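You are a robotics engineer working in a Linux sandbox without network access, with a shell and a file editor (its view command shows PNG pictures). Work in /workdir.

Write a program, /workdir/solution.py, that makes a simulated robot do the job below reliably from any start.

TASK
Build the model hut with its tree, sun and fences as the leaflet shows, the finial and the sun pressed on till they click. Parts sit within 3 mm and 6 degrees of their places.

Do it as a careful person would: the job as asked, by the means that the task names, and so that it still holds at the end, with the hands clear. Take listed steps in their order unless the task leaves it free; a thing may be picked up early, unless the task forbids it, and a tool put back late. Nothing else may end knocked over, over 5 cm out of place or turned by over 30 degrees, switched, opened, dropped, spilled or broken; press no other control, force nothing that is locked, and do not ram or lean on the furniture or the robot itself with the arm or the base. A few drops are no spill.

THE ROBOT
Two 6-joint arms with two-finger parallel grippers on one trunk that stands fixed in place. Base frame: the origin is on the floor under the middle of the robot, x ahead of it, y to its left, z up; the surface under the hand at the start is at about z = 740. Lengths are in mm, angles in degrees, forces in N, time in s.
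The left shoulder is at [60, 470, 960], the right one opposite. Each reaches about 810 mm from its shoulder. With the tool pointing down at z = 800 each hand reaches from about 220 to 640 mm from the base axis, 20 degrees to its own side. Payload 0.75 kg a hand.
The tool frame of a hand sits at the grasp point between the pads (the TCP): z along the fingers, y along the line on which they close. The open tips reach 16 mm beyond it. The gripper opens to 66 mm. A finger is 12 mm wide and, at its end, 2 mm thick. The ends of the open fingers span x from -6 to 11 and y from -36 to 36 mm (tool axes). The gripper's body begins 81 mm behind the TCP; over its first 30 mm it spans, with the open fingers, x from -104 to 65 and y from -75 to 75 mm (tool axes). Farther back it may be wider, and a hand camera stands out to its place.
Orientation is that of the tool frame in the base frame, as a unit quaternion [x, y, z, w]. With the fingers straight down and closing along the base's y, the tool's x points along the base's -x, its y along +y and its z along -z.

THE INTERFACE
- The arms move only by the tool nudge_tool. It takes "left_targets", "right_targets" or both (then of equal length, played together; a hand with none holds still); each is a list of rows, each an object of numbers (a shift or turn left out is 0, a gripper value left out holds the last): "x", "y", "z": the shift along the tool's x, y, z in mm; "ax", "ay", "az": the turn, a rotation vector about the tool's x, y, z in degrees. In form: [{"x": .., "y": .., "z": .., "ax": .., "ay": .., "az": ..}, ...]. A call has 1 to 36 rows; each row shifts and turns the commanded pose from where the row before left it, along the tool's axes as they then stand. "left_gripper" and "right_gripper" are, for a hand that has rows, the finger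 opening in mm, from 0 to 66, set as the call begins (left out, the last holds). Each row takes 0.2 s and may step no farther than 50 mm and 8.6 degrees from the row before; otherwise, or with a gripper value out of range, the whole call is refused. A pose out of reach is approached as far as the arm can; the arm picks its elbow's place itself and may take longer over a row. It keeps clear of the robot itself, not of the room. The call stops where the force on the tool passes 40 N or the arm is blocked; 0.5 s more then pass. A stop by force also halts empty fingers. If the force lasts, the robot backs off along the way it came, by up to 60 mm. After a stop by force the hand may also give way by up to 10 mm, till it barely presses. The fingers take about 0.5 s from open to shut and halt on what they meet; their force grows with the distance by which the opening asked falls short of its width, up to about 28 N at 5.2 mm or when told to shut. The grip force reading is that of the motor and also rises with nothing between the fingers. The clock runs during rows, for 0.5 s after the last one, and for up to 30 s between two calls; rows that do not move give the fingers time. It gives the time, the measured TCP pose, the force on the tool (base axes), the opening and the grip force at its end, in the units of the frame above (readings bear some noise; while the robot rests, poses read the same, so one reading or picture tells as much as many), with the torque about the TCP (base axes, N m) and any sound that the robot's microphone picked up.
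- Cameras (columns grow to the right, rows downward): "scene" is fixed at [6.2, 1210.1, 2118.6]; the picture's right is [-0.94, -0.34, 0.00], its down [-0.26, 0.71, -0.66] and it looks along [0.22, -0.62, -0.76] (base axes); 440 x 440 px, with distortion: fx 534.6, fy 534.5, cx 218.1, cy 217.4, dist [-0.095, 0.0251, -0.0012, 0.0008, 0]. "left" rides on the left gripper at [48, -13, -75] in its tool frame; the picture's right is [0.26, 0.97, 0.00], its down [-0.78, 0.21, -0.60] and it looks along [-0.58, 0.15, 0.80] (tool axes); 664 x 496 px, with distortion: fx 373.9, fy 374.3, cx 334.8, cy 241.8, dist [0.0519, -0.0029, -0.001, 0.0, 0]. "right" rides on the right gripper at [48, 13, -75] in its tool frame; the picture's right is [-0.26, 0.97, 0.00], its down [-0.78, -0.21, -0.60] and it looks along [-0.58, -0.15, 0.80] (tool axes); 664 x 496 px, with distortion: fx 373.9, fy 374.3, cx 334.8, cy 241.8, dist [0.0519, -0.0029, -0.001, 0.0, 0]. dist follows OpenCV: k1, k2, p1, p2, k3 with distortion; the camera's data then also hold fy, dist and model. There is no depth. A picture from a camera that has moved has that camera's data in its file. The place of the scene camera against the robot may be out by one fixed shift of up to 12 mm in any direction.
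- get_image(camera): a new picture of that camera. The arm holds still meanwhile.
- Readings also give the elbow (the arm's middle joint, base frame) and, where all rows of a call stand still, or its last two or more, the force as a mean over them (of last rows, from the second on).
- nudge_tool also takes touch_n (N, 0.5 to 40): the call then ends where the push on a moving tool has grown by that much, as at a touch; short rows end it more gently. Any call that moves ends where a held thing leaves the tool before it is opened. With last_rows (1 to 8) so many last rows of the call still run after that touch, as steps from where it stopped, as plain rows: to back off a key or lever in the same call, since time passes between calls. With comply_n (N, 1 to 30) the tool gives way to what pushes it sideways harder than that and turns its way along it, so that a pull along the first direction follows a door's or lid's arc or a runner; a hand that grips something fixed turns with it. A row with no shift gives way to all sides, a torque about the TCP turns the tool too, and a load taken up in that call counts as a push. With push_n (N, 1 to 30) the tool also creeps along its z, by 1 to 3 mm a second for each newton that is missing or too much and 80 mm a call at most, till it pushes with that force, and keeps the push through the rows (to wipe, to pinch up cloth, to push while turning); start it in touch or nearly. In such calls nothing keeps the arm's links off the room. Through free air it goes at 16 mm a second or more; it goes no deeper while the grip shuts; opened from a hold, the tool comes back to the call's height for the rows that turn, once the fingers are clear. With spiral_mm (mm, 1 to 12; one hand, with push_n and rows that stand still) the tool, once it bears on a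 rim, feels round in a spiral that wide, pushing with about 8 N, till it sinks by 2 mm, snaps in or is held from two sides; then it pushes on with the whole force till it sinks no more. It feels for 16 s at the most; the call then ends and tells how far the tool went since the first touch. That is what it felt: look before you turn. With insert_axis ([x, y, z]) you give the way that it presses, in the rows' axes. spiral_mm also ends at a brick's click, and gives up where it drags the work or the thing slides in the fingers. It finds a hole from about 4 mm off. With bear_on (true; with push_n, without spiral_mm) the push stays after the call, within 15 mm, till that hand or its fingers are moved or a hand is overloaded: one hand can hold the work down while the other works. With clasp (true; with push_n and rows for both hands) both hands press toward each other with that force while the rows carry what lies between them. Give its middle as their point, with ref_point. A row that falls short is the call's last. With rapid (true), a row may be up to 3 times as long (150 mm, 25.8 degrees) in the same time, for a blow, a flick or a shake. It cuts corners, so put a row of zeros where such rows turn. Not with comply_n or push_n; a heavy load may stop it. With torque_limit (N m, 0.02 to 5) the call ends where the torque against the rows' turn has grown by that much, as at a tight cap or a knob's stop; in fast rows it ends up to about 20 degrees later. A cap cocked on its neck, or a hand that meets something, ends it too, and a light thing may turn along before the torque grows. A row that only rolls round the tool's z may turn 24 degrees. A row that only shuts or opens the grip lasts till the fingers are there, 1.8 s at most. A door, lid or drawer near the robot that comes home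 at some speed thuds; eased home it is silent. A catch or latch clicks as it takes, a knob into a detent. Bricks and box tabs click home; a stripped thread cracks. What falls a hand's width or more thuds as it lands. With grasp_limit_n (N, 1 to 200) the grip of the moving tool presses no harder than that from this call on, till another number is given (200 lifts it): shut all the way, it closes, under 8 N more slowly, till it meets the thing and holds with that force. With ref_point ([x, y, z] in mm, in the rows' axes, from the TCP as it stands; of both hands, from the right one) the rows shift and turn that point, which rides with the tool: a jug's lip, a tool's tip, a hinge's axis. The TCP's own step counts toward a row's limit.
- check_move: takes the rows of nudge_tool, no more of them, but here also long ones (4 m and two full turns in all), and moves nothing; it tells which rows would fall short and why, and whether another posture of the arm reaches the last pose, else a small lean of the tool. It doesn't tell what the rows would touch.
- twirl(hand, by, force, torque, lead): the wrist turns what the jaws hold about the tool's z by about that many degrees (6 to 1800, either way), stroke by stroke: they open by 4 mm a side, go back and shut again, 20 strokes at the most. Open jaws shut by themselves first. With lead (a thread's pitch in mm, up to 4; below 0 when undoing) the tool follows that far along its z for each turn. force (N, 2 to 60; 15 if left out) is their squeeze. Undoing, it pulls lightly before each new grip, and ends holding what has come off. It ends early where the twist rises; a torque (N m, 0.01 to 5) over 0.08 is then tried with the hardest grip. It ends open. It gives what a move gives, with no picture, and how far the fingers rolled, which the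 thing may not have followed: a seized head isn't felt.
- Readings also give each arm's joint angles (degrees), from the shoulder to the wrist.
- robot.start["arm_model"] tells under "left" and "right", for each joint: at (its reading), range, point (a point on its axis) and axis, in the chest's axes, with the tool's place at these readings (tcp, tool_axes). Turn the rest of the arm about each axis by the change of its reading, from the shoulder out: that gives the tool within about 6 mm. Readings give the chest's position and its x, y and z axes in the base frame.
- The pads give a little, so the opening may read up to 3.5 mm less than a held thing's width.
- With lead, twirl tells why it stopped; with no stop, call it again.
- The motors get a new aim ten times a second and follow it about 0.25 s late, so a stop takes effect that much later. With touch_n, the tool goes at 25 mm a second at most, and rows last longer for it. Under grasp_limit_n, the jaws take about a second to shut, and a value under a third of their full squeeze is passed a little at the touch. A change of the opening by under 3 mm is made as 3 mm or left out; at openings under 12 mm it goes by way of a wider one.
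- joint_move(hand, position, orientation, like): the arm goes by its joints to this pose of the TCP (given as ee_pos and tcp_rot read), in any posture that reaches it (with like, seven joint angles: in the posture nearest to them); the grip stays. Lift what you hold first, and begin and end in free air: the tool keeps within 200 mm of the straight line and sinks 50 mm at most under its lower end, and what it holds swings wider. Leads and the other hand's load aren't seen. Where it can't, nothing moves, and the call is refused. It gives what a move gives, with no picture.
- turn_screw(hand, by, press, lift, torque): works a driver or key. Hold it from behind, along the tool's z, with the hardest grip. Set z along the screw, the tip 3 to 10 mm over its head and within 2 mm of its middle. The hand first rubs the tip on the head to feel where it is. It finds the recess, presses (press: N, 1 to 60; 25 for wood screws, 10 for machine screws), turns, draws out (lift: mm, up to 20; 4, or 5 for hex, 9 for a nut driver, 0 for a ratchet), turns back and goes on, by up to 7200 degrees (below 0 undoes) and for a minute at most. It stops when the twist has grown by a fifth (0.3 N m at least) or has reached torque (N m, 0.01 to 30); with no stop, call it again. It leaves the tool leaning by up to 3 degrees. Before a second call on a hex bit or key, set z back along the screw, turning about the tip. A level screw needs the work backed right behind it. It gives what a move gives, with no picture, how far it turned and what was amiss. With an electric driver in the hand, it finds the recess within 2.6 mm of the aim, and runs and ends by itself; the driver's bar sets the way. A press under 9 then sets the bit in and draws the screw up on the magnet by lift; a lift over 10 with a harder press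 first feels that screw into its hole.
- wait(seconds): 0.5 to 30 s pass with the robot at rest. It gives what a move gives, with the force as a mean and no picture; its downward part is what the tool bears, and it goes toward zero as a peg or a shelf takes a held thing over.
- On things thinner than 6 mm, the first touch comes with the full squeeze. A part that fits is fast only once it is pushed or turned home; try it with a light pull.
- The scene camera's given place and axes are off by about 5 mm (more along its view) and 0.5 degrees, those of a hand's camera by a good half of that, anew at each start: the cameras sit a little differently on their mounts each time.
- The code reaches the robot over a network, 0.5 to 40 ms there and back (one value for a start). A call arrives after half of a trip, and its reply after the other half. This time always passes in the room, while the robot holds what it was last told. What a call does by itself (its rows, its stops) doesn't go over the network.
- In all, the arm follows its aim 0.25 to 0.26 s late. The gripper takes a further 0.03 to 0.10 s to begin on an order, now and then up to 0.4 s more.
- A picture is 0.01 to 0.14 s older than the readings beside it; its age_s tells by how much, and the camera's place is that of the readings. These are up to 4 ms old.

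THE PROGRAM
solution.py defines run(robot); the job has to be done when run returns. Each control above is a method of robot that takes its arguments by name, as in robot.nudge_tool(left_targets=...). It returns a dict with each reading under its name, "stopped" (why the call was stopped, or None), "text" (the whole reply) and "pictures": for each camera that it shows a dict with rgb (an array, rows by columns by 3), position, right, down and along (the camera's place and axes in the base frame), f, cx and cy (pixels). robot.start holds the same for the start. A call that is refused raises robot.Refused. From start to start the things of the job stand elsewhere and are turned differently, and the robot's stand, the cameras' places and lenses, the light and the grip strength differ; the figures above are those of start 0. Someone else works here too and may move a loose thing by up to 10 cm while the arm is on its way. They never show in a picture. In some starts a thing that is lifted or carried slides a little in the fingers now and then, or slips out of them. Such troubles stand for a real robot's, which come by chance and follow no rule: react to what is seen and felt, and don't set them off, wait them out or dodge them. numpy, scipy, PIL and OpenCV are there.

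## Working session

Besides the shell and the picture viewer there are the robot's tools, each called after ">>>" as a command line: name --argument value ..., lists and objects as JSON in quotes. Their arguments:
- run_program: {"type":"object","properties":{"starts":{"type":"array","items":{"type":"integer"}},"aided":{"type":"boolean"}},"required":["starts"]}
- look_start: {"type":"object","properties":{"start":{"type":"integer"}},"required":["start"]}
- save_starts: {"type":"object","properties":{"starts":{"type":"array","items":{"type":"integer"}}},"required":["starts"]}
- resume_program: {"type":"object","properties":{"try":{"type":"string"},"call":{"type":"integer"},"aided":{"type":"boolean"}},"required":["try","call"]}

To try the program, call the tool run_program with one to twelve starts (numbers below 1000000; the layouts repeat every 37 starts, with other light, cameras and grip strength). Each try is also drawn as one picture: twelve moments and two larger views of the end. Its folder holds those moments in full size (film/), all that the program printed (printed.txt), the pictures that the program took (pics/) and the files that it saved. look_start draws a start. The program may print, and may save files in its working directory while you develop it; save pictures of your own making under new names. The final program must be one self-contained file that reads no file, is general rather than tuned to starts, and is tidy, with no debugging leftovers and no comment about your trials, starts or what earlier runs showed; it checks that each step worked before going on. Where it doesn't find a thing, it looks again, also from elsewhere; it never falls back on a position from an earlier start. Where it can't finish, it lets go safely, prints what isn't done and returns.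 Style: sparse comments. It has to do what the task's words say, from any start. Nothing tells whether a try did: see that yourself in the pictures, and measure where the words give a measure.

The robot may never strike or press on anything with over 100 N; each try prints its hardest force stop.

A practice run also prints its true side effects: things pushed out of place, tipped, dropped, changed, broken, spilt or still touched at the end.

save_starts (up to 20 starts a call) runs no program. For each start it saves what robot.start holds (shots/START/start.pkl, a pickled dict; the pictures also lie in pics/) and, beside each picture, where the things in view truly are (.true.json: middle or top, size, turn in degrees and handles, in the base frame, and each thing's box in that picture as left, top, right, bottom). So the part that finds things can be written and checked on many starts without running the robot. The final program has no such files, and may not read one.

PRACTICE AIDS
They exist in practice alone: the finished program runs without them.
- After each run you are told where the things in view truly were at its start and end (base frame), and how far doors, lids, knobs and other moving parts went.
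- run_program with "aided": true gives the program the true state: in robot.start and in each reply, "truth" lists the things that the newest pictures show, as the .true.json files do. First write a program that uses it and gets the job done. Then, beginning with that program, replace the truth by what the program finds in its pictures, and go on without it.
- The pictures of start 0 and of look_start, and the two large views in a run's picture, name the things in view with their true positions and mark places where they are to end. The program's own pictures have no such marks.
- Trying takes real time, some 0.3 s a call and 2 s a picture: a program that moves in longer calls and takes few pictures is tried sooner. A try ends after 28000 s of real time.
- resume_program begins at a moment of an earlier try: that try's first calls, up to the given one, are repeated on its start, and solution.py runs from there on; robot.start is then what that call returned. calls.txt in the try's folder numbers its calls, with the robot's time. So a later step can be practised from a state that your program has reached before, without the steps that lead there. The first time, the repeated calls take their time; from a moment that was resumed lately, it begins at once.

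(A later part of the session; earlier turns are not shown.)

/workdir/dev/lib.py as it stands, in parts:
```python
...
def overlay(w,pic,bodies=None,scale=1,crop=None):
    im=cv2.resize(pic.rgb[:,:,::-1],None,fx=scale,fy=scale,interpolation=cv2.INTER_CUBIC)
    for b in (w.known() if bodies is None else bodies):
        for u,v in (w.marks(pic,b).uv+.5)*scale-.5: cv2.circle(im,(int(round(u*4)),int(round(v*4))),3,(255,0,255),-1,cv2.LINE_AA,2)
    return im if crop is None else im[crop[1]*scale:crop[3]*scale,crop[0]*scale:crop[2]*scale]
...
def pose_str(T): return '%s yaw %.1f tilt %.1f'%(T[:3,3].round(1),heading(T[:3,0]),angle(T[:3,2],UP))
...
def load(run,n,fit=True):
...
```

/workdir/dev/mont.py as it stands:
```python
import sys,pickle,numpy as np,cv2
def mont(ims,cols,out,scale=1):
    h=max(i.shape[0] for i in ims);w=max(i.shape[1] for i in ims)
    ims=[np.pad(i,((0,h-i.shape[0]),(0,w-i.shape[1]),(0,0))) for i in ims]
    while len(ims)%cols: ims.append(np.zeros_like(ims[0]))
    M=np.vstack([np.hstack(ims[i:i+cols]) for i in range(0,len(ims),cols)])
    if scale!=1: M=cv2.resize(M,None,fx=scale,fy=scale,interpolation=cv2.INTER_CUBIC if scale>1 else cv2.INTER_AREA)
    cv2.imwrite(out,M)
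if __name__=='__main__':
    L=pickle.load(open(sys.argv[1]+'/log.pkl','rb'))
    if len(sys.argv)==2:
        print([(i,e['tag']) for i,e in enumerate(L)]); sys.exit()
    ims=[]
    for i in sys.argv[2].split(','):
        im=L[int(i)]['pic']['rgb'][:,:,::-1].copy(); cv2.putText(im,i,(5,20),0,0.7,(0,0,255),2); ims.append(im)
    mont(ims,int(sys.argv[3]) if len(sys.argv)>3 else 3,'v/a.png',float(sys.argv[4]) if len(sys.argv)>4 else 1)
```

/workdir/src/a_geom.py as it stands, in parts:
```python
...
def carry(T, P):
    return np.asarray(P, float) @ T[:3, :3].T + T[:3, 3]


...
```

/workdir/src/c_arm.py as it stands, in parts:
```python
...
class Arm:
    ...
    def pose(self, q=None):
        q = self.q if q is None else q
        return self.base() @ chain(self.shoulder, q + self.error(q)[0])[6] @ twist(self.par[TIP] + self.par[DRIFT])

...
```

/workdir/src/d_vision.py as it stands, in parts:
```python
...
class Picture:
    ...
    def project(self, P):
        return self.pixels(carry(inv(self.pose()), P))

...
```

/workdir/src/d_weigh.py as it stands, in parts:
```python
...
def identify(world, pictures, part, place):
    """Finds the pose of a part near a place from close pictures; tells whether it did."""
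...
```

```bash
cd /workdir && cat src/h_mate.py src/i_job.py src/z_debug.py src/t_all.py; cat dev/v.py dev/lib.py
```

```text
# ---------------------------------------------------------------- putting parts in

# The way in: share of the tilt, the leading corner's distance from the seat's wall, and its height over the mouth.
HOVER, READY = (1, 1.8, 22), (1, 1.8, 2)
ENTRY = np.array([READY, (1, 1.8, -2), (1, -1.5, -3), (1, -1.5, -4), (0, -1.2, -6)])
ENTRY_ROWS = (4, 5, 1, 9)


class Entry:
    """The poses of a part on its way into a seat, tipped so that one corner goes first and finds the seat's wall."""

    def __init__(self, seat, spin, bearing, scale=1.0, aside=(0, 0)):
        self.seat, self.spin, self.aside = seat, spin, np.r_[aside, 0]
        way = rz(bearing)[:2, 0]
        self.way = np.sign(way) if seat.kind.turns else way
        self.tilt = scale * seat.tilt

    def pose(self, goal, share, inward, height):
        corner = np.r_[self.way * self.seat.half, self.seat.kind.shape.points[:, 2].min()]
        shift = np.r_[self.way * (self.tilt > 0) * (inward if self.seat.over_peg else -inward), self.seat.depth + height]
        x, y = share * self.way * self.tilt
        return goal @ frame(corner + shift + self.aside, rot((-y, x, 0))) @ frame(-corner) @ self.spin


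class Fitter(Handler):
    """Puts held parts into their seats."""

    def __init__(self, robot):
        super().__init__(robot)
        self.filled = {}

    def seat_pose(self, seat):
        """Where a seat is, going by the tops of the parts that carry it."""
        lawn = self.lawn.pose()
        if not seat.on:
            return lawn @ seat.T
        planned, found = [], []
        for carrier in (SEATS[k] for k in seat.on):
            top = (0, 0, carrier.kind.shape.points[:, 2].max())
            planned.append(carry(carrier.T, top))
            found.append(carry(inv(lawn) @ self.filled[carrier].pose(), top))
        shift = np.mean(found, 0) - np.mean(planned, 0)
        yaw = wrap(heading(found[1] - found[0]) - heading(planned[1] - planned[0])) if len(seat.on) == 2 else 0
        return lawn @ frame(shift) @ seat.T @ turn(rz(yaw))

    def neighbours(self, seat):
        return [part for other, part in self.filled.items() if other is not seat and norm((other.T - seat.T)[:2, 3]) < 95]

    def entries(self, arm, seat, spin):
        """The ways in that the hand has room for, the easiest first."""
        part, goal, options = arm.held, self.seat_pose(seat), []
        obstacles = Obstacles(self.world, arm, [part], alone=True)
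        for scale in (1, 0.5, 0):
            for bearing in range(45, 405, 90 if seat.kind.turns else 45) if scale and seat.tilt.any() else (45,):
                entry = Entry(seat, spin, bearing, scale)
                tools = [entry.pose(goal, *stage) @ inv(part.T) for stage in (HOVER, ENTRY[3], (0, 0, -seat.depth))]
                if all(arm.joints(T) is not None for T in tools):
                    room = min(obstacles.gap(moved(T, hand_balls(arm.gap)), 8) for T in tools)
                    if room > 0.5:
                        options.append((max(strain(arm, T) for T in tools[:2]) + 3 / room + 4 * (1 - scale), entry))
        if not options:
            raise Trouble('no room for the hand')
        options.sort(key=lambda o: o[0])
        return [entry for cost, entry in options if cost < options[0][0] + 1.8]

    def post_observer(self, arm, seat, tools):
        """Brings the other hand's camera to where it sees the part and its seat from the side."""
        part = arm.held
        target = carry(self.seat_pose(seat), (0, 0, seat.depth + 10))
        own = unit(carry(arm.pose(), arm.mount[:3, 3]) - target)
        facing = self.seat_pose(seat)[:3, 1] * (part.kind.turns == 2)

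        def wish(way):
            return 3 * (way @ own) ** 2 + 4 * (way[2] - 0.45) ** 2 + 6 * max(0, abs(way @ facing) - 0.8) + 6 * facing.any() * max(0, 0.4 - abs(way @ facing))

        reserved = [arm.balls(arm.joints(T))[::3] + (0, 0, 0, 15) for T in tools if arm.joints(T) is not None]
        carriers = [self.filled[SEATS[k]] for k in seat.on]
        for distance in (170, 220, 280):
            q = viewpoint(self.world, arm.other, target, distance + 0.4 * part.shape.radius, wish, [part, *carriers], reserved)
            try:
                return self.travel(arm.other, q, 66)
            except Trouble:
                pass

    def sight(self, arm, seat):
        pictures = [self.picture(arm.other), self.picture(arm)]
        for part in self.neighbours(seat):
            self.world.loosen(part, 0.4 * SETTLED)
        return self.refit(pictures, arm.held, SLIDE, arm.pose() @ frame(PAD), self.neighbours(seat))

    def height(self, part, seat):
        return carry(inv(self.seat_pose(seat)), part.pose()[:3, 3])[2]

    def enter(self, arm, seat, entry):
        """One try at the seat; tells whether the part went down."""
        part, goal = arm.held, self.seat_pose(seat)

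        def tool(*stage):
            return entry.pose(goal, *stage) @ inv(part.T)

        self.settle(arm, tool(1, 1.8, 5), 0.6, 2)
        self.settle(arm, tool(*READY), 0.5 if entry.tilt.all() else 0.25, 5)
        stages = np.vstack([np.linspace(a, b, n + 1)[1:] for (a, b), n in zip(itertools.pairwise(ENTRY), ENTRY_ROWS)])
        self.checked(arm, arm.trace([tool(*stage) for stage in (stages if entry.tilt.any() else stages[:4])], lead=0, rest=1))
        entry.aside = np.zeros(3)
        floor = 6 if seat.clicks else 0
        for _ in range(12):
            height = self.height(part, seat)
            if height < floor + 1.2:
                return True
            aim = max(height - (5 if height > seat.depth - 6 else 14), floor - 2)
            self.checked(arm, arm.trace([tool(0, 0, h - seat.depth) for h in np.linspace(height, aim, 6)[1:]], lead=0, rest=1))
            if self.height(part, seat) > (height + aim) / 2 + 0.5 and self.height(part, seat) > floor + 1.2:
                return self.height(part, seat) < floor + 2.5
        return False

    def press(self, arm, seat):
        """Pushes the held part straight down, harder and harder, till it clicks."""
        part, goal = arm.held, self.seat_pose(seat)
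        tool = frame((0, 0, -self.height(part, seat))) @ arm.pose()
        clicked, lead = False, 0
        for force in (8, 14, 20, 26, 32):
            lead = arm.lead_for(-force * goal[:3, 2])
            arm.trace([tool] * 2, lead=lead)
            if 'click' in arm.reply['text']:
                clicked = True
                break
        for share in (0.6, 0.3, 0.1):
            arm.follow([arm.q], lead=lead * share)
        return clicked

    def mate(self, arm, seat, grasp):
        part, world = arm.held, self.world
        for attempt in range(10):
            entries = self.entries(arm, seat, grasp.end)
            entry = entries[attempt % len(entries)]
            tools = [entry.pose(self.seat_pose(seat), *stage) @ inv(part.T) for stage in (HOVER, READY, (0, 0, -seat.depth))]
            if attempt:
                self.checked(arm, arm.line(raised(arm.pose(), seat.depth + 12 - self.height(part, seat)), step=6))
                self.settle(arm, tools[0], 2, 1)
            else:
                self.travel(arm, arm.joints(tools[0]))
                tools += [other.pose(self.seat_pose(seat), *HOVER) @ inv(part.T) for other in entries[1:]]
                self.post_observer(arm, seat, tools)
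            if self.sight(arm, seat) < 0.4:
                raise Trouble('the %s does not sit in the fingers as it should' % part.kind.name)
            entry.aside = np.r_[(attempt >= 2) * 0.35 * math.sqrt(attempt) * rz(137.5 * attempt + 175)[:2, 0], 0]
            if self.enter(arm, seat, entry) and (not seat.clicks or self.press(arm, seat)):
                break
        else:
            self.checked(arm, arm.line(raised(arm.pose(), seat.depth + 25 - self.height(part, seat)), step=6))
            raise Trouble('the %s does not go in' % part.kind.name)
        place = self.seat_pose(seat) @ grasp.end
        world.put(part, place, SETTLED, self.lawn)
        self.filled[seat], part.placed = part, True
        self.let_go(arm, grasp.open_end, clear_height(part.shape, place, arm.pose()))
        support = self.refit([self.picture(arm.other), self.picture(arm)], part, 0.5 * SETTLED, None, self.neighbours(seat))
        return support >= part.kind.seen and self.misfit(seat) < 1

    def misfit(self, seat):
        """How far the part is from its seat, as a share of what is allowed."""
        part = self.filled[seat]
        off = inv(self.lawn.pose() @ seat.T) @ part.pose()
        return max(norm(carry(off, part.shape.middle) - part.shape.middle) / 3, angle(off[:3, 2], UP) / 6)


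# ---------------------------------------------------------------- the job

class Builder(Fitter):
    def find(self, part):
        if part.T is not None and self.examine(part, carry(part.pose(), part.shape.middle)):
            return
        raise Trouble('the %s is not to be found' % part.kind.name)

    def bring_lawn(self):
        goal, _ = choose_site(self.world)
        for _ in range(4):
            if norm(untwist(inv(self.lawn.pose()) @ goal) * (1, 1, 0, 0, 0, 2)) < 15:
                break
            self.slide_lawn(goal)

    def fill(self, seat):
        part = next(p for p in self.world.parts if p.kind is seat.kind and not p.placed)
        for leg in range(5):
            if not part.sure:
                self.find(part)
            goal = self.seat_pose(seat)
            grasp = plan_leg(self.world, part, goal, seat.depth, leg)
            if grasp is None:
                raise Trouble('no way to take the %s' % part.kind.name)
            self.take(part, grasp)
            if grasp.goal is goal:
                return self.mate(grasp.arm, seat, grasp)
            self.set_down(grasp.arm, grasp.goal @ grasp.end, grasp.open_end)


import pickle, time, os, traceback, functools
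np.set_printoptions(precision=2, suppress=True, linewidth=220)
LOG = open('log.txt', 'w', buffering=1); T0 = time.time(); COUNT = [0, 0]
def log(*a): print('%4d %4.0f' % (COUNT[1], time.time() - T0), *a, file=LOG)
def dump(w):
    ix = lambda p: None if p is None else ('a', w.arms.index(p)) if isinstance(p, Arm) else ('b', w.bodies.index(p))
    return dict(arms=[{k: (ix(v) if k == 'held' else {a: b for a, b in v.items() if a != 'pictures'} if k == 'reply' else v.copy() if hasattr(v, 'copy') else v) for k, v in vars(a).items() if k not in ('robot', 'other')} for a in w.arms],
                bodies=[(ix(b.parent), b.T, (b.placed, b.sure)) for b in w.bodies], cov=w.cov.copy(), leaflet=w.leaflet and w.leaflet[1])
def undump(w, d):
    ix = lambda p: None if p is None else (w.arms if p[0] == 'a' else w.bodies)[p[1]]
    for a, v in zip(w.arms, d['arms']): vars(a).update(v); a.held = ix(v['held']); a.par = a.par.copy()
    for b, (p, T, placed) in zip(w.bodies, d['bodies']): b.parent, b.T, (b.placed, b.sure) = ix(p), T, placed or (False, False)
    w.cov = d['cov'].copy()
    if d['leaflet'] is not None: w.leaflet = (LEAFLET, d['leaflet'])
class Counting:
    def __init__(s, robot): s.r, s.start, s.Refused = robot, robot.start, robot.Refused
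    def __getattr__(s, name):
        def call(**k):
            r = getattr(s.r, name)(**k); COUNT[1] += 1
            if name == 'get_image': s.image = r
            if name != 'get_image' and (r.get('stopped') or any(w in r['text'] for w in ('out of reach', 'click', 'thud', 'ound', 'crack'))):
                log('REPLY', r.get('stopped'), [l for l in r['text'].split('\n') if not l.startswith(('left_', 'right_', 'chest', 't:'))])
            return r
        return call
os.makedirs('dbg', exist_ok=True)
_picture = Surveyor.picture
def picture(self, arm):
    p = _picture(self, arm); COUNT[0] += 1; p.n = COUNT[0]
    data = dict(self.robot.image['pictures'][arm.side]); data['rgb'] = cv2.imencode('.png', data['rgb'])[1]
    d = dump(self.world); d['cov'] = d['cov'].astype(np.float32)
    pickle.dump(dict(side=arm.side, data=data, state=d), open('dbg/%03d.pkl' % p.n, 'wb'))
    return p
Surveyor.picture = picture
def save_fit(w, p):
    if hasattr(p, 'n'): pickle.dump([(b.pose() if b.T is not None else None) for b in w.bodies] + [p.pose(), p.arm.eye()], open('dbg/%03d.fit' % p.n, 'wb'))
def short(name): return ''.join(w[0] for w in name.split()) if ' ' in name else name[:3]
_update = World.update
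def update(self, p, bodies):
    r = _update(self, p, bodies); save_fit(self, p)
    log('   pic', getattr(p, 'n', 0), p.arm.side[0], ' '.join('%s:%.0f' % (short(b.kind.name), 100 * v) for b, v in r.items()))
    return r
World.update = update
def after(cls, name, note):
    f = getattr(cls, name)
    def g(self, *a, **k):
        r = f(self, *a, **k); note(self, r, *a, **k); return r
    setattr(cls, name, g)
def before(cls, name, note):
    f = getattr(cls, name)
    def g(self, *a, **k):
        note(self, *a, **k); return f(self, *a, **k)
    setattr(cls, name, g)
def pose_text(T): return '%s yaw %.0f tilt %.1f' % (T[:3, 3].round(1), heading(T[:3, 0]), angle(T[:3, 2], UP))
def rel(self, seat, part):
    T = inv(self.seat_pose(seat)) @ part.pose(); yaw = heading(T[:3, 0]); k = part.kind.turns
    return untwist(T @ turn(rz(-round(yaw * k / 360) * 360 / k if k else -yaw)))
after(Handler, 'refit', lambda s, r, pics, *a, **k: [save_fit(s.world, p) for p in pics])
before(Handler, 'take', lambda s, part, g: log('TAKE', part.kind.name, g.arm.side, 'cost %.1f' % g.cost, 'lean %.0f' % angle(g.tool[:3, 2], -UP), carry(g.tool, PAD), g.width, g.open_start, g.open_end, 'from', pose_text(part.pose()), 'to', g.goal[:3, 3].round()))
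after(Handler, 'take', lambda s, r, part, g: log(' held', g.arm.gap, untwist(part.T @ g.tool)))
after(Handler, 'set_down', lambda s, r, *a: log(' set down'))
before(Handler, 'slide_lawn', lambda s, goal: log('SLIDE', pose_text(s.lawn.pose()), 'to', pose_text(goal)))
after(Handler, 'slide_lawn', lambda s, r, goal: log(' slid', pose_text(s.lawn.pose())))
after(Surveyor, 'examine', lambda s, r, part, place: log('EXAMINE', part.kind.name, r, place.round(), pose_text(part.pose()) if part.T is not None else None))
after(Fitter, 'sight', lambda s, r, arm, seat: log(' sight %.2f' % r, 'hold', untwist(turn(DOWN) @ arm.held.T)[:3], 'rel', rel(s, seat, arm.held), 'sd', s.world.spread(arm.held, s.lawn), 'seat', (inv(s.lawn.pose() @ seat.T) @ s.seat_pose(seat))[:3, 3]))
after(Fitter, 'enter', lambda s, r, arm, seat, e: log(' ENTER', short(seat.kind.name), r, e.way, e.tilt, rel(s, seat, arm.held)))
after(Fitter, 'press', lambda s, r, arm, seat: log(' PRESS', r, rel(s, seat, arm.held)))
after(Fitter, 'mate', lambda s, r, arm, seat, g: log('MATED', seat.kind.name, r, rel(s, seat, s.filled[seat]), 'misfit %.2f' % s.misfit(seat)))
TRACE = [None]
_enter = Fitter.enter
def enter(self, arm, seat, e):
    TRACE[0] = (self, seat)
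    try: return _enter(self, arm, seat, e)
    finally: TRACE[0] = None
Fitter.enter = enter
def traced(arm, r, poses, **k):
    if TRACE[0] and arm.held:
        s, seat = TRACE[0]; log('    at', rel(s, seat, arm.held), 'err', carry(inv(s.seat_pose(seat) ), arm.held.pose()[:3, 3]) - carry(inv(s.seat_pose(seat)), (poses[-1] @ arm.held.T)[:3, 3]), 'F', arm.reply[arm.side + '_force'])
    elif 'lead' in k and np.any(k['lead']): log('    lead', k['lead'], 'err', arm.pose()[:3, 3] - poses[-1][:3, 3], 'F', arm.reply[arm.side + '_force'], arm.reply[arm.side + '_torque'], arm.gap)
after(Arm, 'trace', traced)
def checkpoint(self, name):
    d = dump(self.world); d['filled'] = {SEATS.index(s): self.world.bodies.index(p) for s, p in self.filled.items()}
    pickle.dump(d, open('dbg/%s.state' % name, 'wb')); log('CHECKPOINT', name, 'call', COUNT[1])
def resume(self, path):
    d = pickle.load(open(path, 'rb')); undump(self.world, d); self.filled = {SEATS[k]: self.world.bodies[i] for k, i in d['filled'].items()}
    for a in self.arms: a.note(self.robot.start)
def run(robot):
    h = Builder(Counting(robot)); w = h.world
    try:
        h.survey()
        for b in w.parts:
            if not b.sure and b.T is not None: h.examine(b, carry(b.pose(), b.shape.middle))
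        checkpoint(h, 'survey')
        h.bring_lawn()
        for k, seat in enumerate(SEATS):
            checkpoint(h, 'seat%d' % k)
            h.fill(seat)
        for a in h.arms: h.park(a)
    except Exception:
        log(traceback.format_exc()); print(traceback.format_exc()[-300:])
# usage: v.py run n[:u,v],... half scale cols [raw]
from lib import *
run,items=sys.argv[1],sys.argv[2].split('/'); half=int(sys.argv[3]); sc=float(sys.argv[4]); cols=int(sys.argv[5]); mode=sys.argv[6] if len(sys.argv)>6 else 'fit'
ims=[]
for it in items:
    n,*c=it.split(':'); w,p=load(run,int(n),mode!='prior'); u,v=map(int,c[0].split(',')) if c else (332,300)
    for m in (('raw','fit') if mode=='both' else (mode,)):
        im=overlay(w,p,[] if m=='raw' else None,sc)
        if half: im=im[max(0,int((v-half)*sc)):int((v+half)*sc),max(0,int((u-half)*sc)):int((u+half)*sc)]
        im=im.copy(); cv2.putText(im,n,(4,18),0,.6,(0,0,255),2); ims.append(im)
mont(ims,cols,'v/a.png')
import sys,pickle,glob,time,os; sys.path.insert(0,'/workdir/dev')
from mont import mont
for f in sorted(glob.glob('/workdir/src/[a-s]_*.py')): exec(compile(open(f).read(),f,'exec'))
np.set_printoptions(precision=2,suppress=True,linewidth=200)
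class Fake:
    def __init__(s,start): s.start=start
def overlay(w,pic,bodies=None,scale=1,crop=None):
    im=cv2.resize(pic.rgb[:,:,::-1],None,fx=scale,fy=scale,interpolation=cv2.INTER_CUBIC)
    for b in (w.known() if bodies is None else bodies):
        for u,v in (w.marks(pic,b).uv+.5)*scale-.5: cv2.circle(im,(int(round(u*4)),int(round(v*4))),3,(255,0,255),-1,cv2.LINE_AA,2)
    return im if crop is None else im[crop[1]*scale:crop[3]*scale,crop[0]*scale:crop[2]*scale]
def names(sup): return ' '.join('%s:%.2f'%(b.kind.name,v) for b,v in sup.items())
def pose_str(T): return '%s yaw %.1f tilt %.1f'%(T[:3,3].round(1),heading(T[:3,0]),angle(T[:3,2],UP))
_z=open('/workdir/src/z_debug.py').read()
exec(_z[_z.index('def dump'):_z.index('class Counting')])
def load(run,n,fit=True):
    d=pickle.load(open(f'/workdir/runs/{run}/dbg/{n:03d}.pkl','rb'))
    if d['data']['rgb'].ndim<3: d['data']['rgb']=cv2.imdecode(d['data']['rgb'],1)
    st={**d['state']['arms'][0]['reply'],'pictures':{'left':d['data'],'right':d['data']}}
    w=World(Fake(st)); undump(w,d['state']); w.cov=w.cov.astype(float); arm=w.arms[d['side']=='right']; p=Picture(arm,d['data'])
    f=f'/workdir/runs/{run}/dbg/{n:03d}.fit'
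    if fit and os.path.exists(f):
        F=pickle.load(open(f,'rb'))
        for b,T in zip(w.bodies,F): b.parent,b.T=None,T
        p.pose=lambda: F[-2]
    return w,p
```

```bash
cd /workdir && grep -v '   pic\|    at\|    lead' runs/013_start0/log.txt | cut -c1-230 | tail -50; ls runs/013_start0 runs/013_start0/film; ls shots/0 shots/0/pics
```

```text
 245  389 TAKE door wall left cost 1.4 lean 0 [ 0.  0. 60.] 6 22 22 from [499.  506.9 748. ] yaw 90 tilt 0.0 to [406. 159. 766.]
 255  403  held 5.0 [-1.23 -0.09 -0.73 -0.55 -0.06 -0.1 ]
 259  414  sight 0.94 hold [ -1.21   0.23 -65.82] rel [ 2.21  0.4  95.79 -0.22  2.97 -0.12] sd [0.17 0.14 0.15 0.09 0.13 0.09] seat [ 0.32  0.34 -0.11]
 272  431  ENTER dw True [1. 1.] [3.5 0. ] [ 0.98  0.35  0.38 -0.04 -0.21  0.12]
 276  434 MATED door wall True [ 0.29  0.23  0.23 -0.12  0.12 -0.23] misfit 0.35
 276  434 CHECKPOINT seat7 call 276
 276  434 TAKE window wall left cost 1.5 lean 0 [ 0.  0. 60.] 6 22 22 from [498.5 397.  748. ] yaw 90 tilt 0.0 to [448. 202. 766.]
 287  513  held 5.0 [-0.48  0.02  0.53 -0.02  0.19  0.04]
 291  522  sight 0.96 hold [ -2.37   0.04 -66.95] rel [ 1.44 -3.06 94.79 -0.67 -3.34 -0.35] sd [0.17 0.16 0.14 0.09 0.15 0.1 ] seat [ 0.58 -0.55 -0.03]
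 305  541  ENTER ww True [-1.  1.] [3.5 0. ] [-0.56 -0.77  0.02 -0.32  0.21 -0.02]
 309  544 MATED window wall True [ 0.3  -0.4  -0.01  0.01 -0.09  0.02] misfit 0.33
 309  544 CHECKPOINT seat8 call 309
 309  546 TAKE large roof right cost 6.8 lean 60 [ 0.   0.  34.5] 37 53 53 from [ 542.4 -144.7  758. ] yaw -3 tilt 0.0 to [406. 201. 836.]
 319  558  held 35.0 [-0.79 -0.23 -1.35 -0.19  0.13 -0.18]
 324  568  sight 0.92 hold [-32.1   -0.28 -22.32] rel [-2.16  0.49 30.74 -0.22 -0.67  0.  ] sd [0.17 0.18 0.18 0.08 0.09 0.97] seat [0.32 0.64 0.11]
 334  576  ENTER lr True [0.71 0.71] [0 0] [0.97 0.28 1.79 0.2  0.1  0.  ]
 338  580 MATED large roof True [ 0.67 -0.37  0.49  0.15  0.1   0.  ] misfit 0.40
 338  580 CHECKPOINT seat9 call 338
 338  580 TAKE medium roof left cost 4.0 lean 40 [ 0.  0. 35.] 23 39 39 from [ 388.5 -128.7  758. ] yaw -3 tilt 0.0 to [406. 201. 857.]
 347  591  held 23.0 [ 0.01  0.05 -0.55  0.25 -0.17  0.27]
 351  602  sight 0.78 hold [-24.16   0.09 -34.48] rel [-0.03 -2.4  43.35 -1.61 -0.42  0.01] sd [0.18 0.16 0.18 0.08 0.09 0.89] seat [1.14 0.15 0.54]
 362  613  ENTER mr True [0.71 0.71] [0 0] [ 0.68 -0.93  0.53 -0.15 -0.46 -0.  ]
 366  617 MATED medium roof True [ 0.34 -0.03  0.14 -0.18  0.28  0.  ] misfit 0.60
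 366  617 CHECKPOINT seat10 call 366
 366  617 TAKE small roof right cost 5.2 lean 60 [ 0.  0. 33.] 12 28 28 from [ 349.  -312.   756.4] yaw -0 tilt 18.6 to [407. 201. 880.]
 376  629  held 11.5 [-1.34  0.23 -0.71  0.17 -1.62 -0.25]
 381  639  sight 0.90 hold [-29.21   0.06 -23.63] rel [-2.66  0.76 29.12 -1.92  0.8  -0.  ] sd [0.17 0.24 0.18 0.11 0.13 1.04] seat [1.77 0.08 0.81]
 391  652  ENTER sr True [0.71 0.71] [0 0] [-0.31 -0.72  2.03  0.1  -0.18 -0.  ]
 395  657 MATED small roof True [-0.45 -1.35  0.13  0.24  0.2   0.  ] misfit 0.70
 395  657 CHECKPOINT seat11 call 395
 395  661 TAKE finial right cost 2.3 lean 0 [ 0.  0. 12.] 24 40 40 from [ 455.1 -238.8  758. ] yaw -3 tilt 0.0 to [320.   0. 740.]
 406  676  held 22.6 [-0.35 -0.   -0.5   0.05  0.03  0.14]
 414  686  set down
 414  686 TAKE finial left cost 1.7 lean 0 [ 0.  0. 12.] 24 40 40 from [321.    0.3 740.4] yaw 45 tilt 0.1 to [407. 199. 900.]
 424  697  held 22.9 [-0.27 -0.35 -3.28 -1.52 -1.52 -0.09]
 424  697 Traceback (most recent call last):
  File "solution.py", line 2041, in run
    h.fill(seat)
    ~~~~~~^^^^^^
  File "solution.py", line 1942, in fill
    return self.mate(grasp.arm, seat, grasp)
           ~~~~~~~~~^^^^^^^^^^^^^^^^^^^^^^^^
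  File "solution.py", line 1991, in g
    r = f(self, *a, **k); note(self, r, *a, **k); return r
  File "solution.py", line 1884, in mate
    entries = self.entries(arm, seat, grasp.end)
  File "solution.py", line 1811, in entries
    raise Trouble('no room for the hand')
<run_path>.Trouble: no room for the hand

runs/013_start0:
calls.txt
dbg
film
film.png
log.txt
pics
printed.txt
solution.py

runs/013_start0/film:
00_0s.png
01_30s.png
02_66s.png
03_110s.png
04_149s.png
05_193s.png
06_246s.png
07_307s.png
08_383s.png
09_536s.png
10_664s.png
11_787s.png
shots/0:
pics
start.pkl

shots/0/pics:
000_left.json
000_left.png
000_left.true.json
000_right.json
000_right.png
000_right.true.json
000_scene.json
000_scene.png
000_scene.true.json
```

View /workdir/start0/pics/000_scene.png

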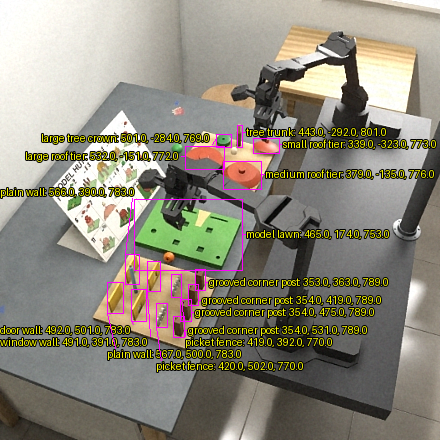

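```bash
cd /workdir && tail -32 runs/013_start0/log.txt | head -20 | cut -c1-200; ls runs/013_start0/dbg | tail -30 | tr '\n' ' '
```

```text
 395  656    pic 93 r tra:94 sr:88 mr:75
 395  656    pic 92 l law:96 tra:89 tra:100 sr:94 pos:86 pw:100 lr:47 mr:39
 395  657    pic 93 r tra:97 sr:94
 395  657 MATED small roof True [-0.45 -1.35  0.13  0.24  0.2   0.  ] misfit 0.70
 395  657 CHECKPOINT seat11 call 395
 395  661 TAKE finial right cost 2.3 lean 0 [ 0.  0. 12.] 24 40 40 from [ 455.1 -238.8  758. ] yaw -3 tilt 0.0 to [320.   0. 740.]
 398  669    pic 94 r tra:77 fin:90
 406  676    pic 95 r tra:68 fin:49
 406  676    pic 95 r tra:68 fin:49
 406  676  held 22.6 [-0.35 -0.   -0.5   0.05  0.03  0.14]
 408  680    pic 96 r law:35 tra:93 fin:98
 414  686    pic 97 r law:39 tra:93 fin:100
 414  686  set down
 414  686 TAKE finial left cost 1.7 lean 0 [ 0.  0. 12.] 24 40 40 from [321.    0.3 740.4] yaw 45 tilt 0.1 to [407. 199. 900.]
 417  691    pic 98 l tra:100 fin:98
 424  697    pic 99 l tra:85 fin:98
 424  697  held 22.9 [-0.27 -0.35 -3.28 -1.52 -1.52 -0.09]
 424  697 Traceback (most recent call last):
  File "solution.py", line 2041, in run
    h.fill(seat)
091.pkl 092.fit 092.pkl 093.fit 093.pkl 094.fit 094.pkl 095.fit 095.pkl 096.fit 096.pkl 097.fit 097.pkl 098.fit 098.pkl 099.fit 099.pkl seat0.state seat1.state seat10.state seat11.state seat2.state seat3.state seat4.state seat5.state seat6.state seat7.state seat8.state seat9.state survey.state 
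```

```bash
cd /workdir && python dev/v.py 013_start0 94/95/96/97/98/99 150 1.6 3 fit && echo ok
```

```text
ok
```

View /workdir/v/a.png

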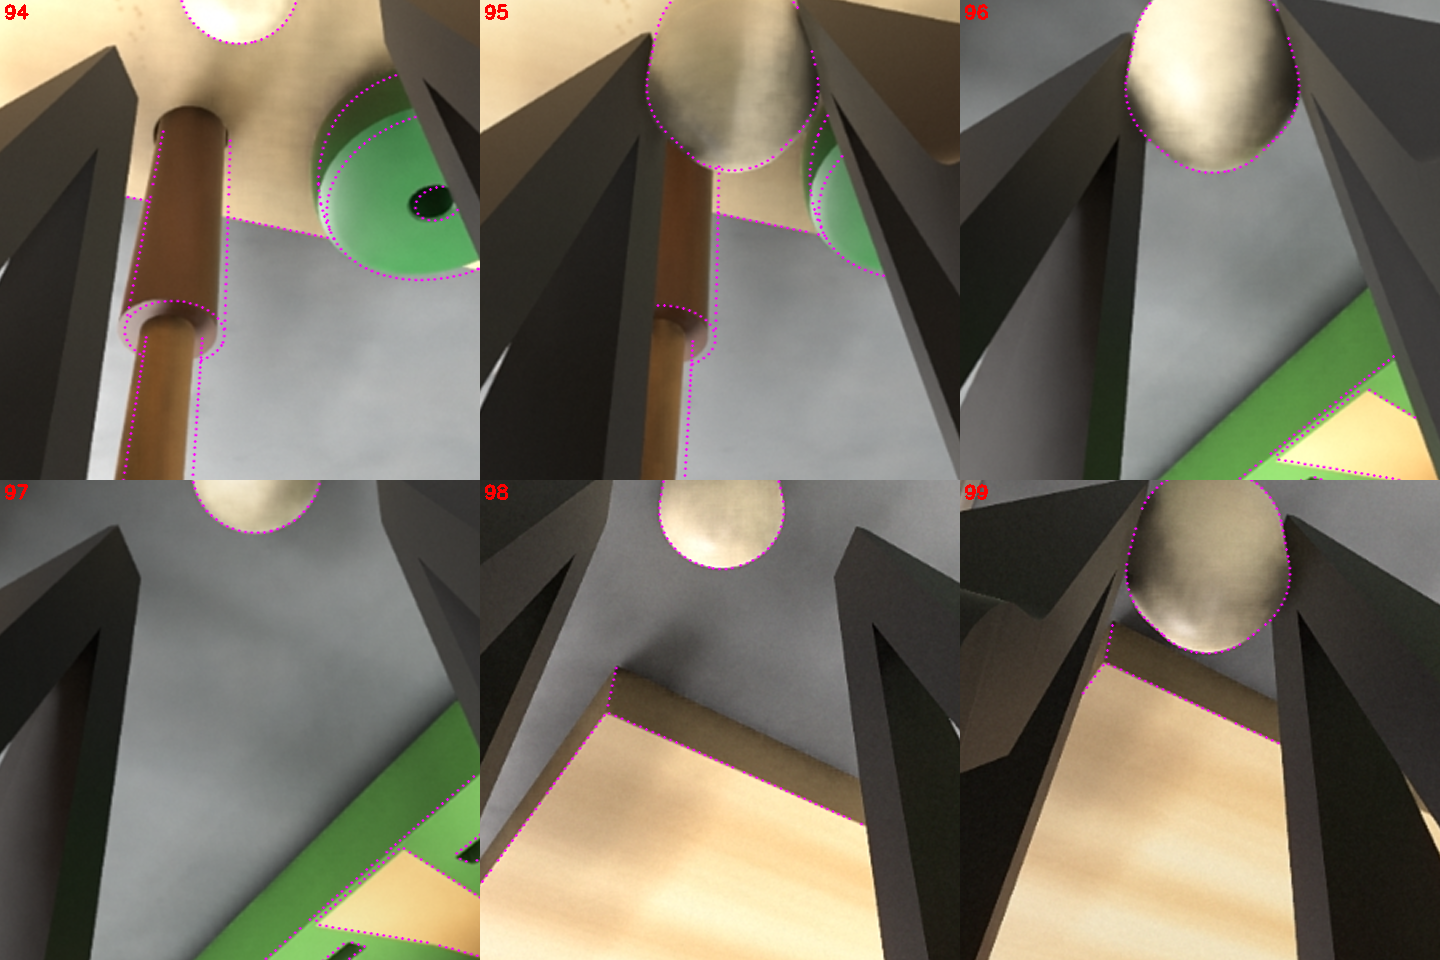

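```bash
cd /workdir && grep -n -B4 EXAMINE runs/013_start13/log.txt runs/013_start0/log.txt runs/013_start9/log.txt | cut -c1-160; tail -22 runs/013_start13/log.txt | cut -c1-200
```

```text
runs/013_start13/log.txt-17-  24   47    pic 11 r tra:97
runs/013_start13/log.txt-18-  27   61    pic 12 l tra:95
runs/013_start13/log.txt-19-  29   66    pic 13 l tra:99
runs/013_start13/log.txt-20-  31   70    pic 14 l law:23 tra:86
runs/013_start13/log.txt:21:  31   74 EXAMINE sun True [372. 532. 767.] [355.7 543.7 752.1] yaw 24 tilt 68.3
runs/013_start13/log.txt-22-  34   82    pic 15 r tra:100
runs/013_start13/log.txt-23-  36   86    pic 16 r law:97 tra:100 tra:95
runs/013_start13/log.txt-24-  38   91    pic 17 r tra:100
runs/013_start13/log.txt:25:  38   95 EXAMINE small crown True [ 544. -496.  778.] [ 550.  -505.7  751.1] yaw 1 tilt 14.6
--
runs/013_start0/log.txt-17-  24   38    pic 11 r tra:81
runs/013_start0/log.txt-18-  27   50    pic 12 l law:100 tra:98
runs/013_start0/log.txt-19-  29   54    pic 13 l law:99 tra:100
runs/013_start0/log.txt-20-  31   58    pic 14 l law:97 tra:99 tra:90
runs/013_start0/log.txt:21:  31   62 EXAMINE sun True [492. 292. 767.] [487.7 294.5 745.7] yaw -3 tilt 32.0
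runs/013_start0/log.txt-22-  34   68    pic 15 r tra:47
runs/013_start0/log.txt-23-  36   71    pic 16 r law:100 tra:51
runs/013_start0/log.txt-24-  38   75    pic 17 r tra:52
runs/013_start0/log.txt:25:  38   78 EXAMINE small roof True [ 360. -320.  757.] [ 348.7 -311.7  756.3] yaw -0 tilt 18.6
runs/013_start0/log.txt-26-  40   83    pic 18 r tra:90
runs/013_start0/log.txt-27-  42   88    pic 19 r tra:100
runs/013_start0/log.txt-28-  44   91    pic 20 r tra:99
runs/013_start0/log.txt:29:  44   94 EXAMINE small crown True [ 668. -196.  754.] [ 673.6 -197.6  744.4] yaw 0 tilt 28.8
--
runs/013_start9/log.txt-17-  24   36    pic 11 r tra:96
runs/013_start9/log.txt-18-  27   49    pic 12 l law:71 tra:96
runs/013_start9/log.txt-19-  29   53    pic 13 l law:96 tra:89
runs/013_start9/log.txt-20-  31   57    pic 14 l law:100 tra:95
runs/013_start9/log.txt:21:  31   62 EXAMINE post True [308. 316. 762.] [303.6 319.9 837.7] yaw -128 tilt 179.8
runs/013_start9/log.txt-22-  33   69    pic 15 l tra:97
runs/013_start9/log.txt-23-  35   72    pic 16 l tra:91
runs/013_start9/log.txt-24-  37   76    pic 17 l law:100 tra:94
runs/013_start9/log.txt:25:  37   79 EXAMINE sun True [404. 540. 755.] [407.8 531.2 757.9] yaw 1 tilt 0.0
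  38   91    pic 17 r tra:100
  38   95 EXAMINE small crown True [ 544. -496.  778.] [ 550.  -505.7  751.1] yaw 1 tilt 14.6
  38   95 CHECKPOINT survey call 38
  38   98 SLIDE [464.2  47.1 766. ] yaw -160 tilt 0.0 to [414.2  87.1 766. ] yaw -175 tilt 0.0
  41  108    pic 18 l law:98 tra:97
  45  111    pic 19 l law:79 tra:100
  51  116 Traceback (most recent call last):
  File "solution.py", line 2038, in run
    h.bring_lawn()
    ~~~~~~~~~~~~^^
  File "solution.py", line 1929, in bring_lawn
    self.slide_lawn(goal)
    ~~~~~~~~~~~~~~~^^^^^^
  File "solution.py", line 1991, in g
    r = f(self, *a, **k); note(self, r, *a, **k); return r
  File "solution.py", line 1996, in g
    note(self, *a, **k); return f(self, *a, **k)
                                ~^^^^^^^^^^^^^^^
  File "solution.py", line 1729, in slide_lawn
    raise Trouble('the fingers missed the sockets')
<run_path>.Trouble: the fingers missed the sockets
```

```bash
cd /workdir && cat > dev/ex.py <<'E'
# ex.py run kindname pics place : rerun identify offline
from lib import *
def show(w,pics,part,out,half=70,sc=3):
    ims=[]
    for p in pics:
        u,v=p.project(carry(part.pose(),part.shape.middle)[None])[0]
        for bodies in ([],[part]):
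            im=overlay(w,p,bodies,sc); im=cv2.copyMakeBorder(im,300,300,300,300,0)
            ims.append(im[int(300+(v-half)*sc):int(300+(v-half)*sc)+2*half*sc,int(300+(u-half)*sc):int(300+(u-half)*sc)+2*half*sc].copy())
    return ims
def case(run,ns,idx,place):
    w,_=load(run,ns[-1]+1,False); pics=[]
    for n in ns:
        d=pickle.load(open(f'/workdir/runs/{run}/dbg/{n:03d}.pkl','rb')); d['data']['rgb']=cv2.imdecode(d['data']['rgb'],1)
        pics.append(Picture(w.arms[d['side']=='right'],d['data']))
    part=w.parts[idx]; part.sure=False
    t=time.time(); r=identify(w,pics,part,np.array(place,float)); print(run,part.kind.name,r,pose_str(part.pose()),carry(part.pose(),part.shape.middle),'%.1fs'%(time.time()-t))
    return w,pics,part
if __name__=='__main__':
    ims=[]
    for c in [('013_start13',(15,16,17),18,(544,-496,778)),('013_start0',(18,19,20),18,(668,-196,754)),('013_start0',(12,13,14),11,(492,292,767)),('013_start13',(12,13,14),11,(372,532,767))]:
        ims+=show(*case(*c),None,65,2)
    mont(ims,6,'v/a.png')
E
python dev/ex.py; python - <<'E'
import json
for s in (0,13):
    for c in ('scene','left','right'):
        for t in json.load(open(f'/workdir/shots/{s}/pics/000_{c}.true.json')).get('things',[]) if isinstance(json.load(open(f'/workdir/shots/{s}/pics/000_{c}.true.json')),dict) else json.load(open(f'/workdir/shots/{s}/pics/000_{c}.true.json')):
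            if 'small tree' in str(t) or 'sun' in str(t): print(s,c,t)
E
```

```text
013_start13 small crown True [ 549.5 -505.8  751. ] yaw 1.1 tilt 14.9 [ 549.58 -509.31  764.23] 3.0s
013_start0 small crown True [ 671.1 -197.3  743.8] yaw -0.2 tilt 5.1 [ 670.01 -197.85  757.35] 2.6s
013_start0 sun True [486.9 296.6 746.2] yaw -1.6 tilt 35.4 [495.68 296.6  758.57] 2.5s
013_start13 sun True [365.3 550.1 749.8] yaw 3.3 tilt 57.2 [366.98 537.5  757.98] 2.7s
```

View /workdir/v/a.png

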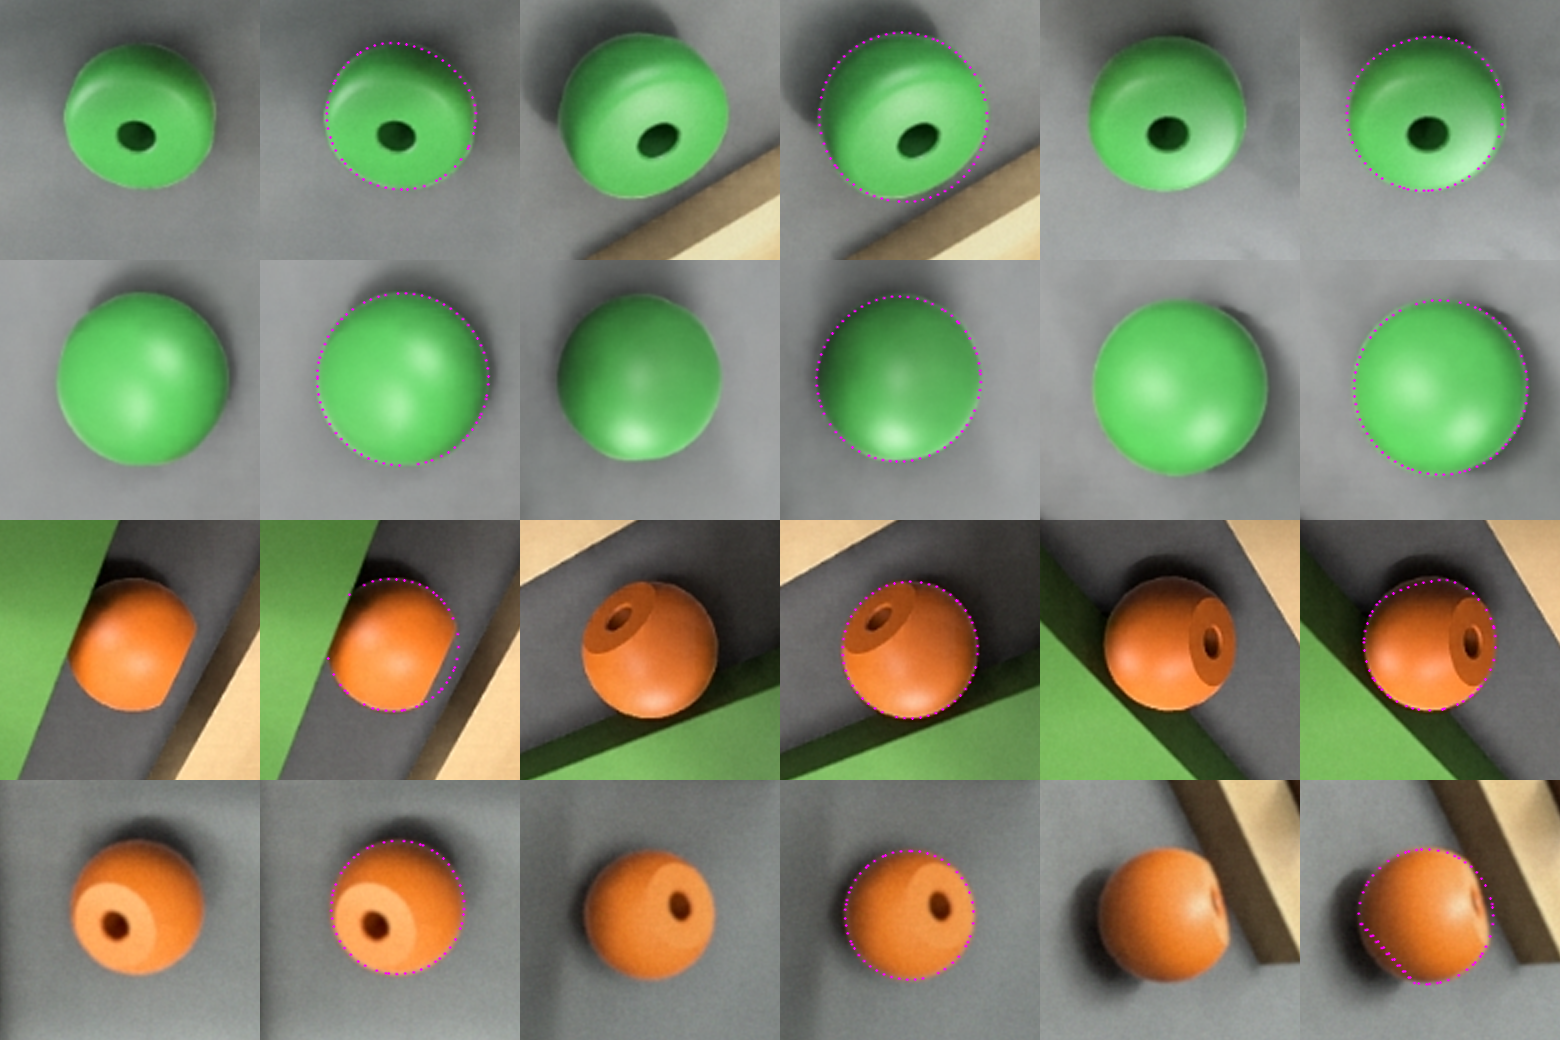

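```bash
cd /workdir && python - <<'E'
import json,glob
d=json.load(open('shots/0/pics/000_right.true.json')); print(type(d), str(d)[:600])
for s in range(37):
    seen={}
    for c in ('scene','left','right'):
        d=json.load(open(f'shots/{s}/pics/000_{c}.true.json'))
        L=d if isinstance(d,list) else next(v for v in d.values() if isinstance(v,list))
        for t in L:
            if t['name'] in ('small tree crown',) or 'sun' in t['name']: seen[t['name']]={k:v for k,v in t.items() if k not in('name','box')}
    print(s,seen)
E
ls runs
```

```text
<class 'dict'> {'time_s': 0.0, 'things': [{'name': 'model lawn', 'centre': [465.0, 174.0, 753.0], 'size': [300.0, 200.0, 26.0], 'yaw': 0.0, 'tilt': 0, 'foot_top_z': [740.0, 766.0], 'box': [466, -24, 688, 284]}, {'name': 'grooved corner post', 'centre': [354.0, 531.0, 789.0], 'size': [20.0, 20.0, 82.0], 'yaw': -90.0, 'tilt': 0, 'foot_top_z': [748.0, 830.0]}, {'name': 'grooved corner post', 'centre': [354.0, 475.0, 789.0], 'size': [20.0, 20.0, 82.0], 'yaw': -90.0, 'tilt': 0, 'foot_top_z': [748.0, 830.0]}, {'name': 'grooved corner post', 'centre': [354.0, 419.0, 789.0], 'size': [20.0, 20.0, 82.0], 'yaw': -90.0,
0 {}
1 {}
2 {}
3 {}
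4 {}
5 {}
6 {}
7 {}
8 {'small tree crown': {'centre': [600.0, -341.0, 753.0], 'size': [42.0, 42.0, 27.0], 'yaw': -178.0, 'tilt': 0, 'foot_top_z': [740.0, 767.0]}}
9 {}
10 {}
11 {}
12 {}
13 {}
14 {}
15 {'small tree crown': {'centre': [589.0, -356.0, 762.0], 'size': [42.0, 42.0, 27.0], 'yaw': -163.0, 'tilt': 47, 'foot_top_z': [733.0, 792.0]}}
16 {'small tree crown': {'centre': [655.0, -405.0, 753.0], 'size': [42.0, 42.0, 27.0], 'yaw': 20.0, 'tilt': 0, 'foot_top_z': [740.0, 767.0]}}
17 {}
18 {}
19 {}
20 {}
21 {}
22 {}
23 {}
24 {}
25 {}
26 {}
27 {}
28 {}
29 {}
30 {}
31 {}
32 {}
33 {}
34 {}
35 {}
36 {}
002_start1
004_start0
005_start0
006_start0
007_start15
007_start17
007_start29
007_start34
007_start5
007_start8
008_start0
009_start0
010_start8
011_start8
012_start0
012_start13
012_start9
013_start0
013_start13
013_start9
```

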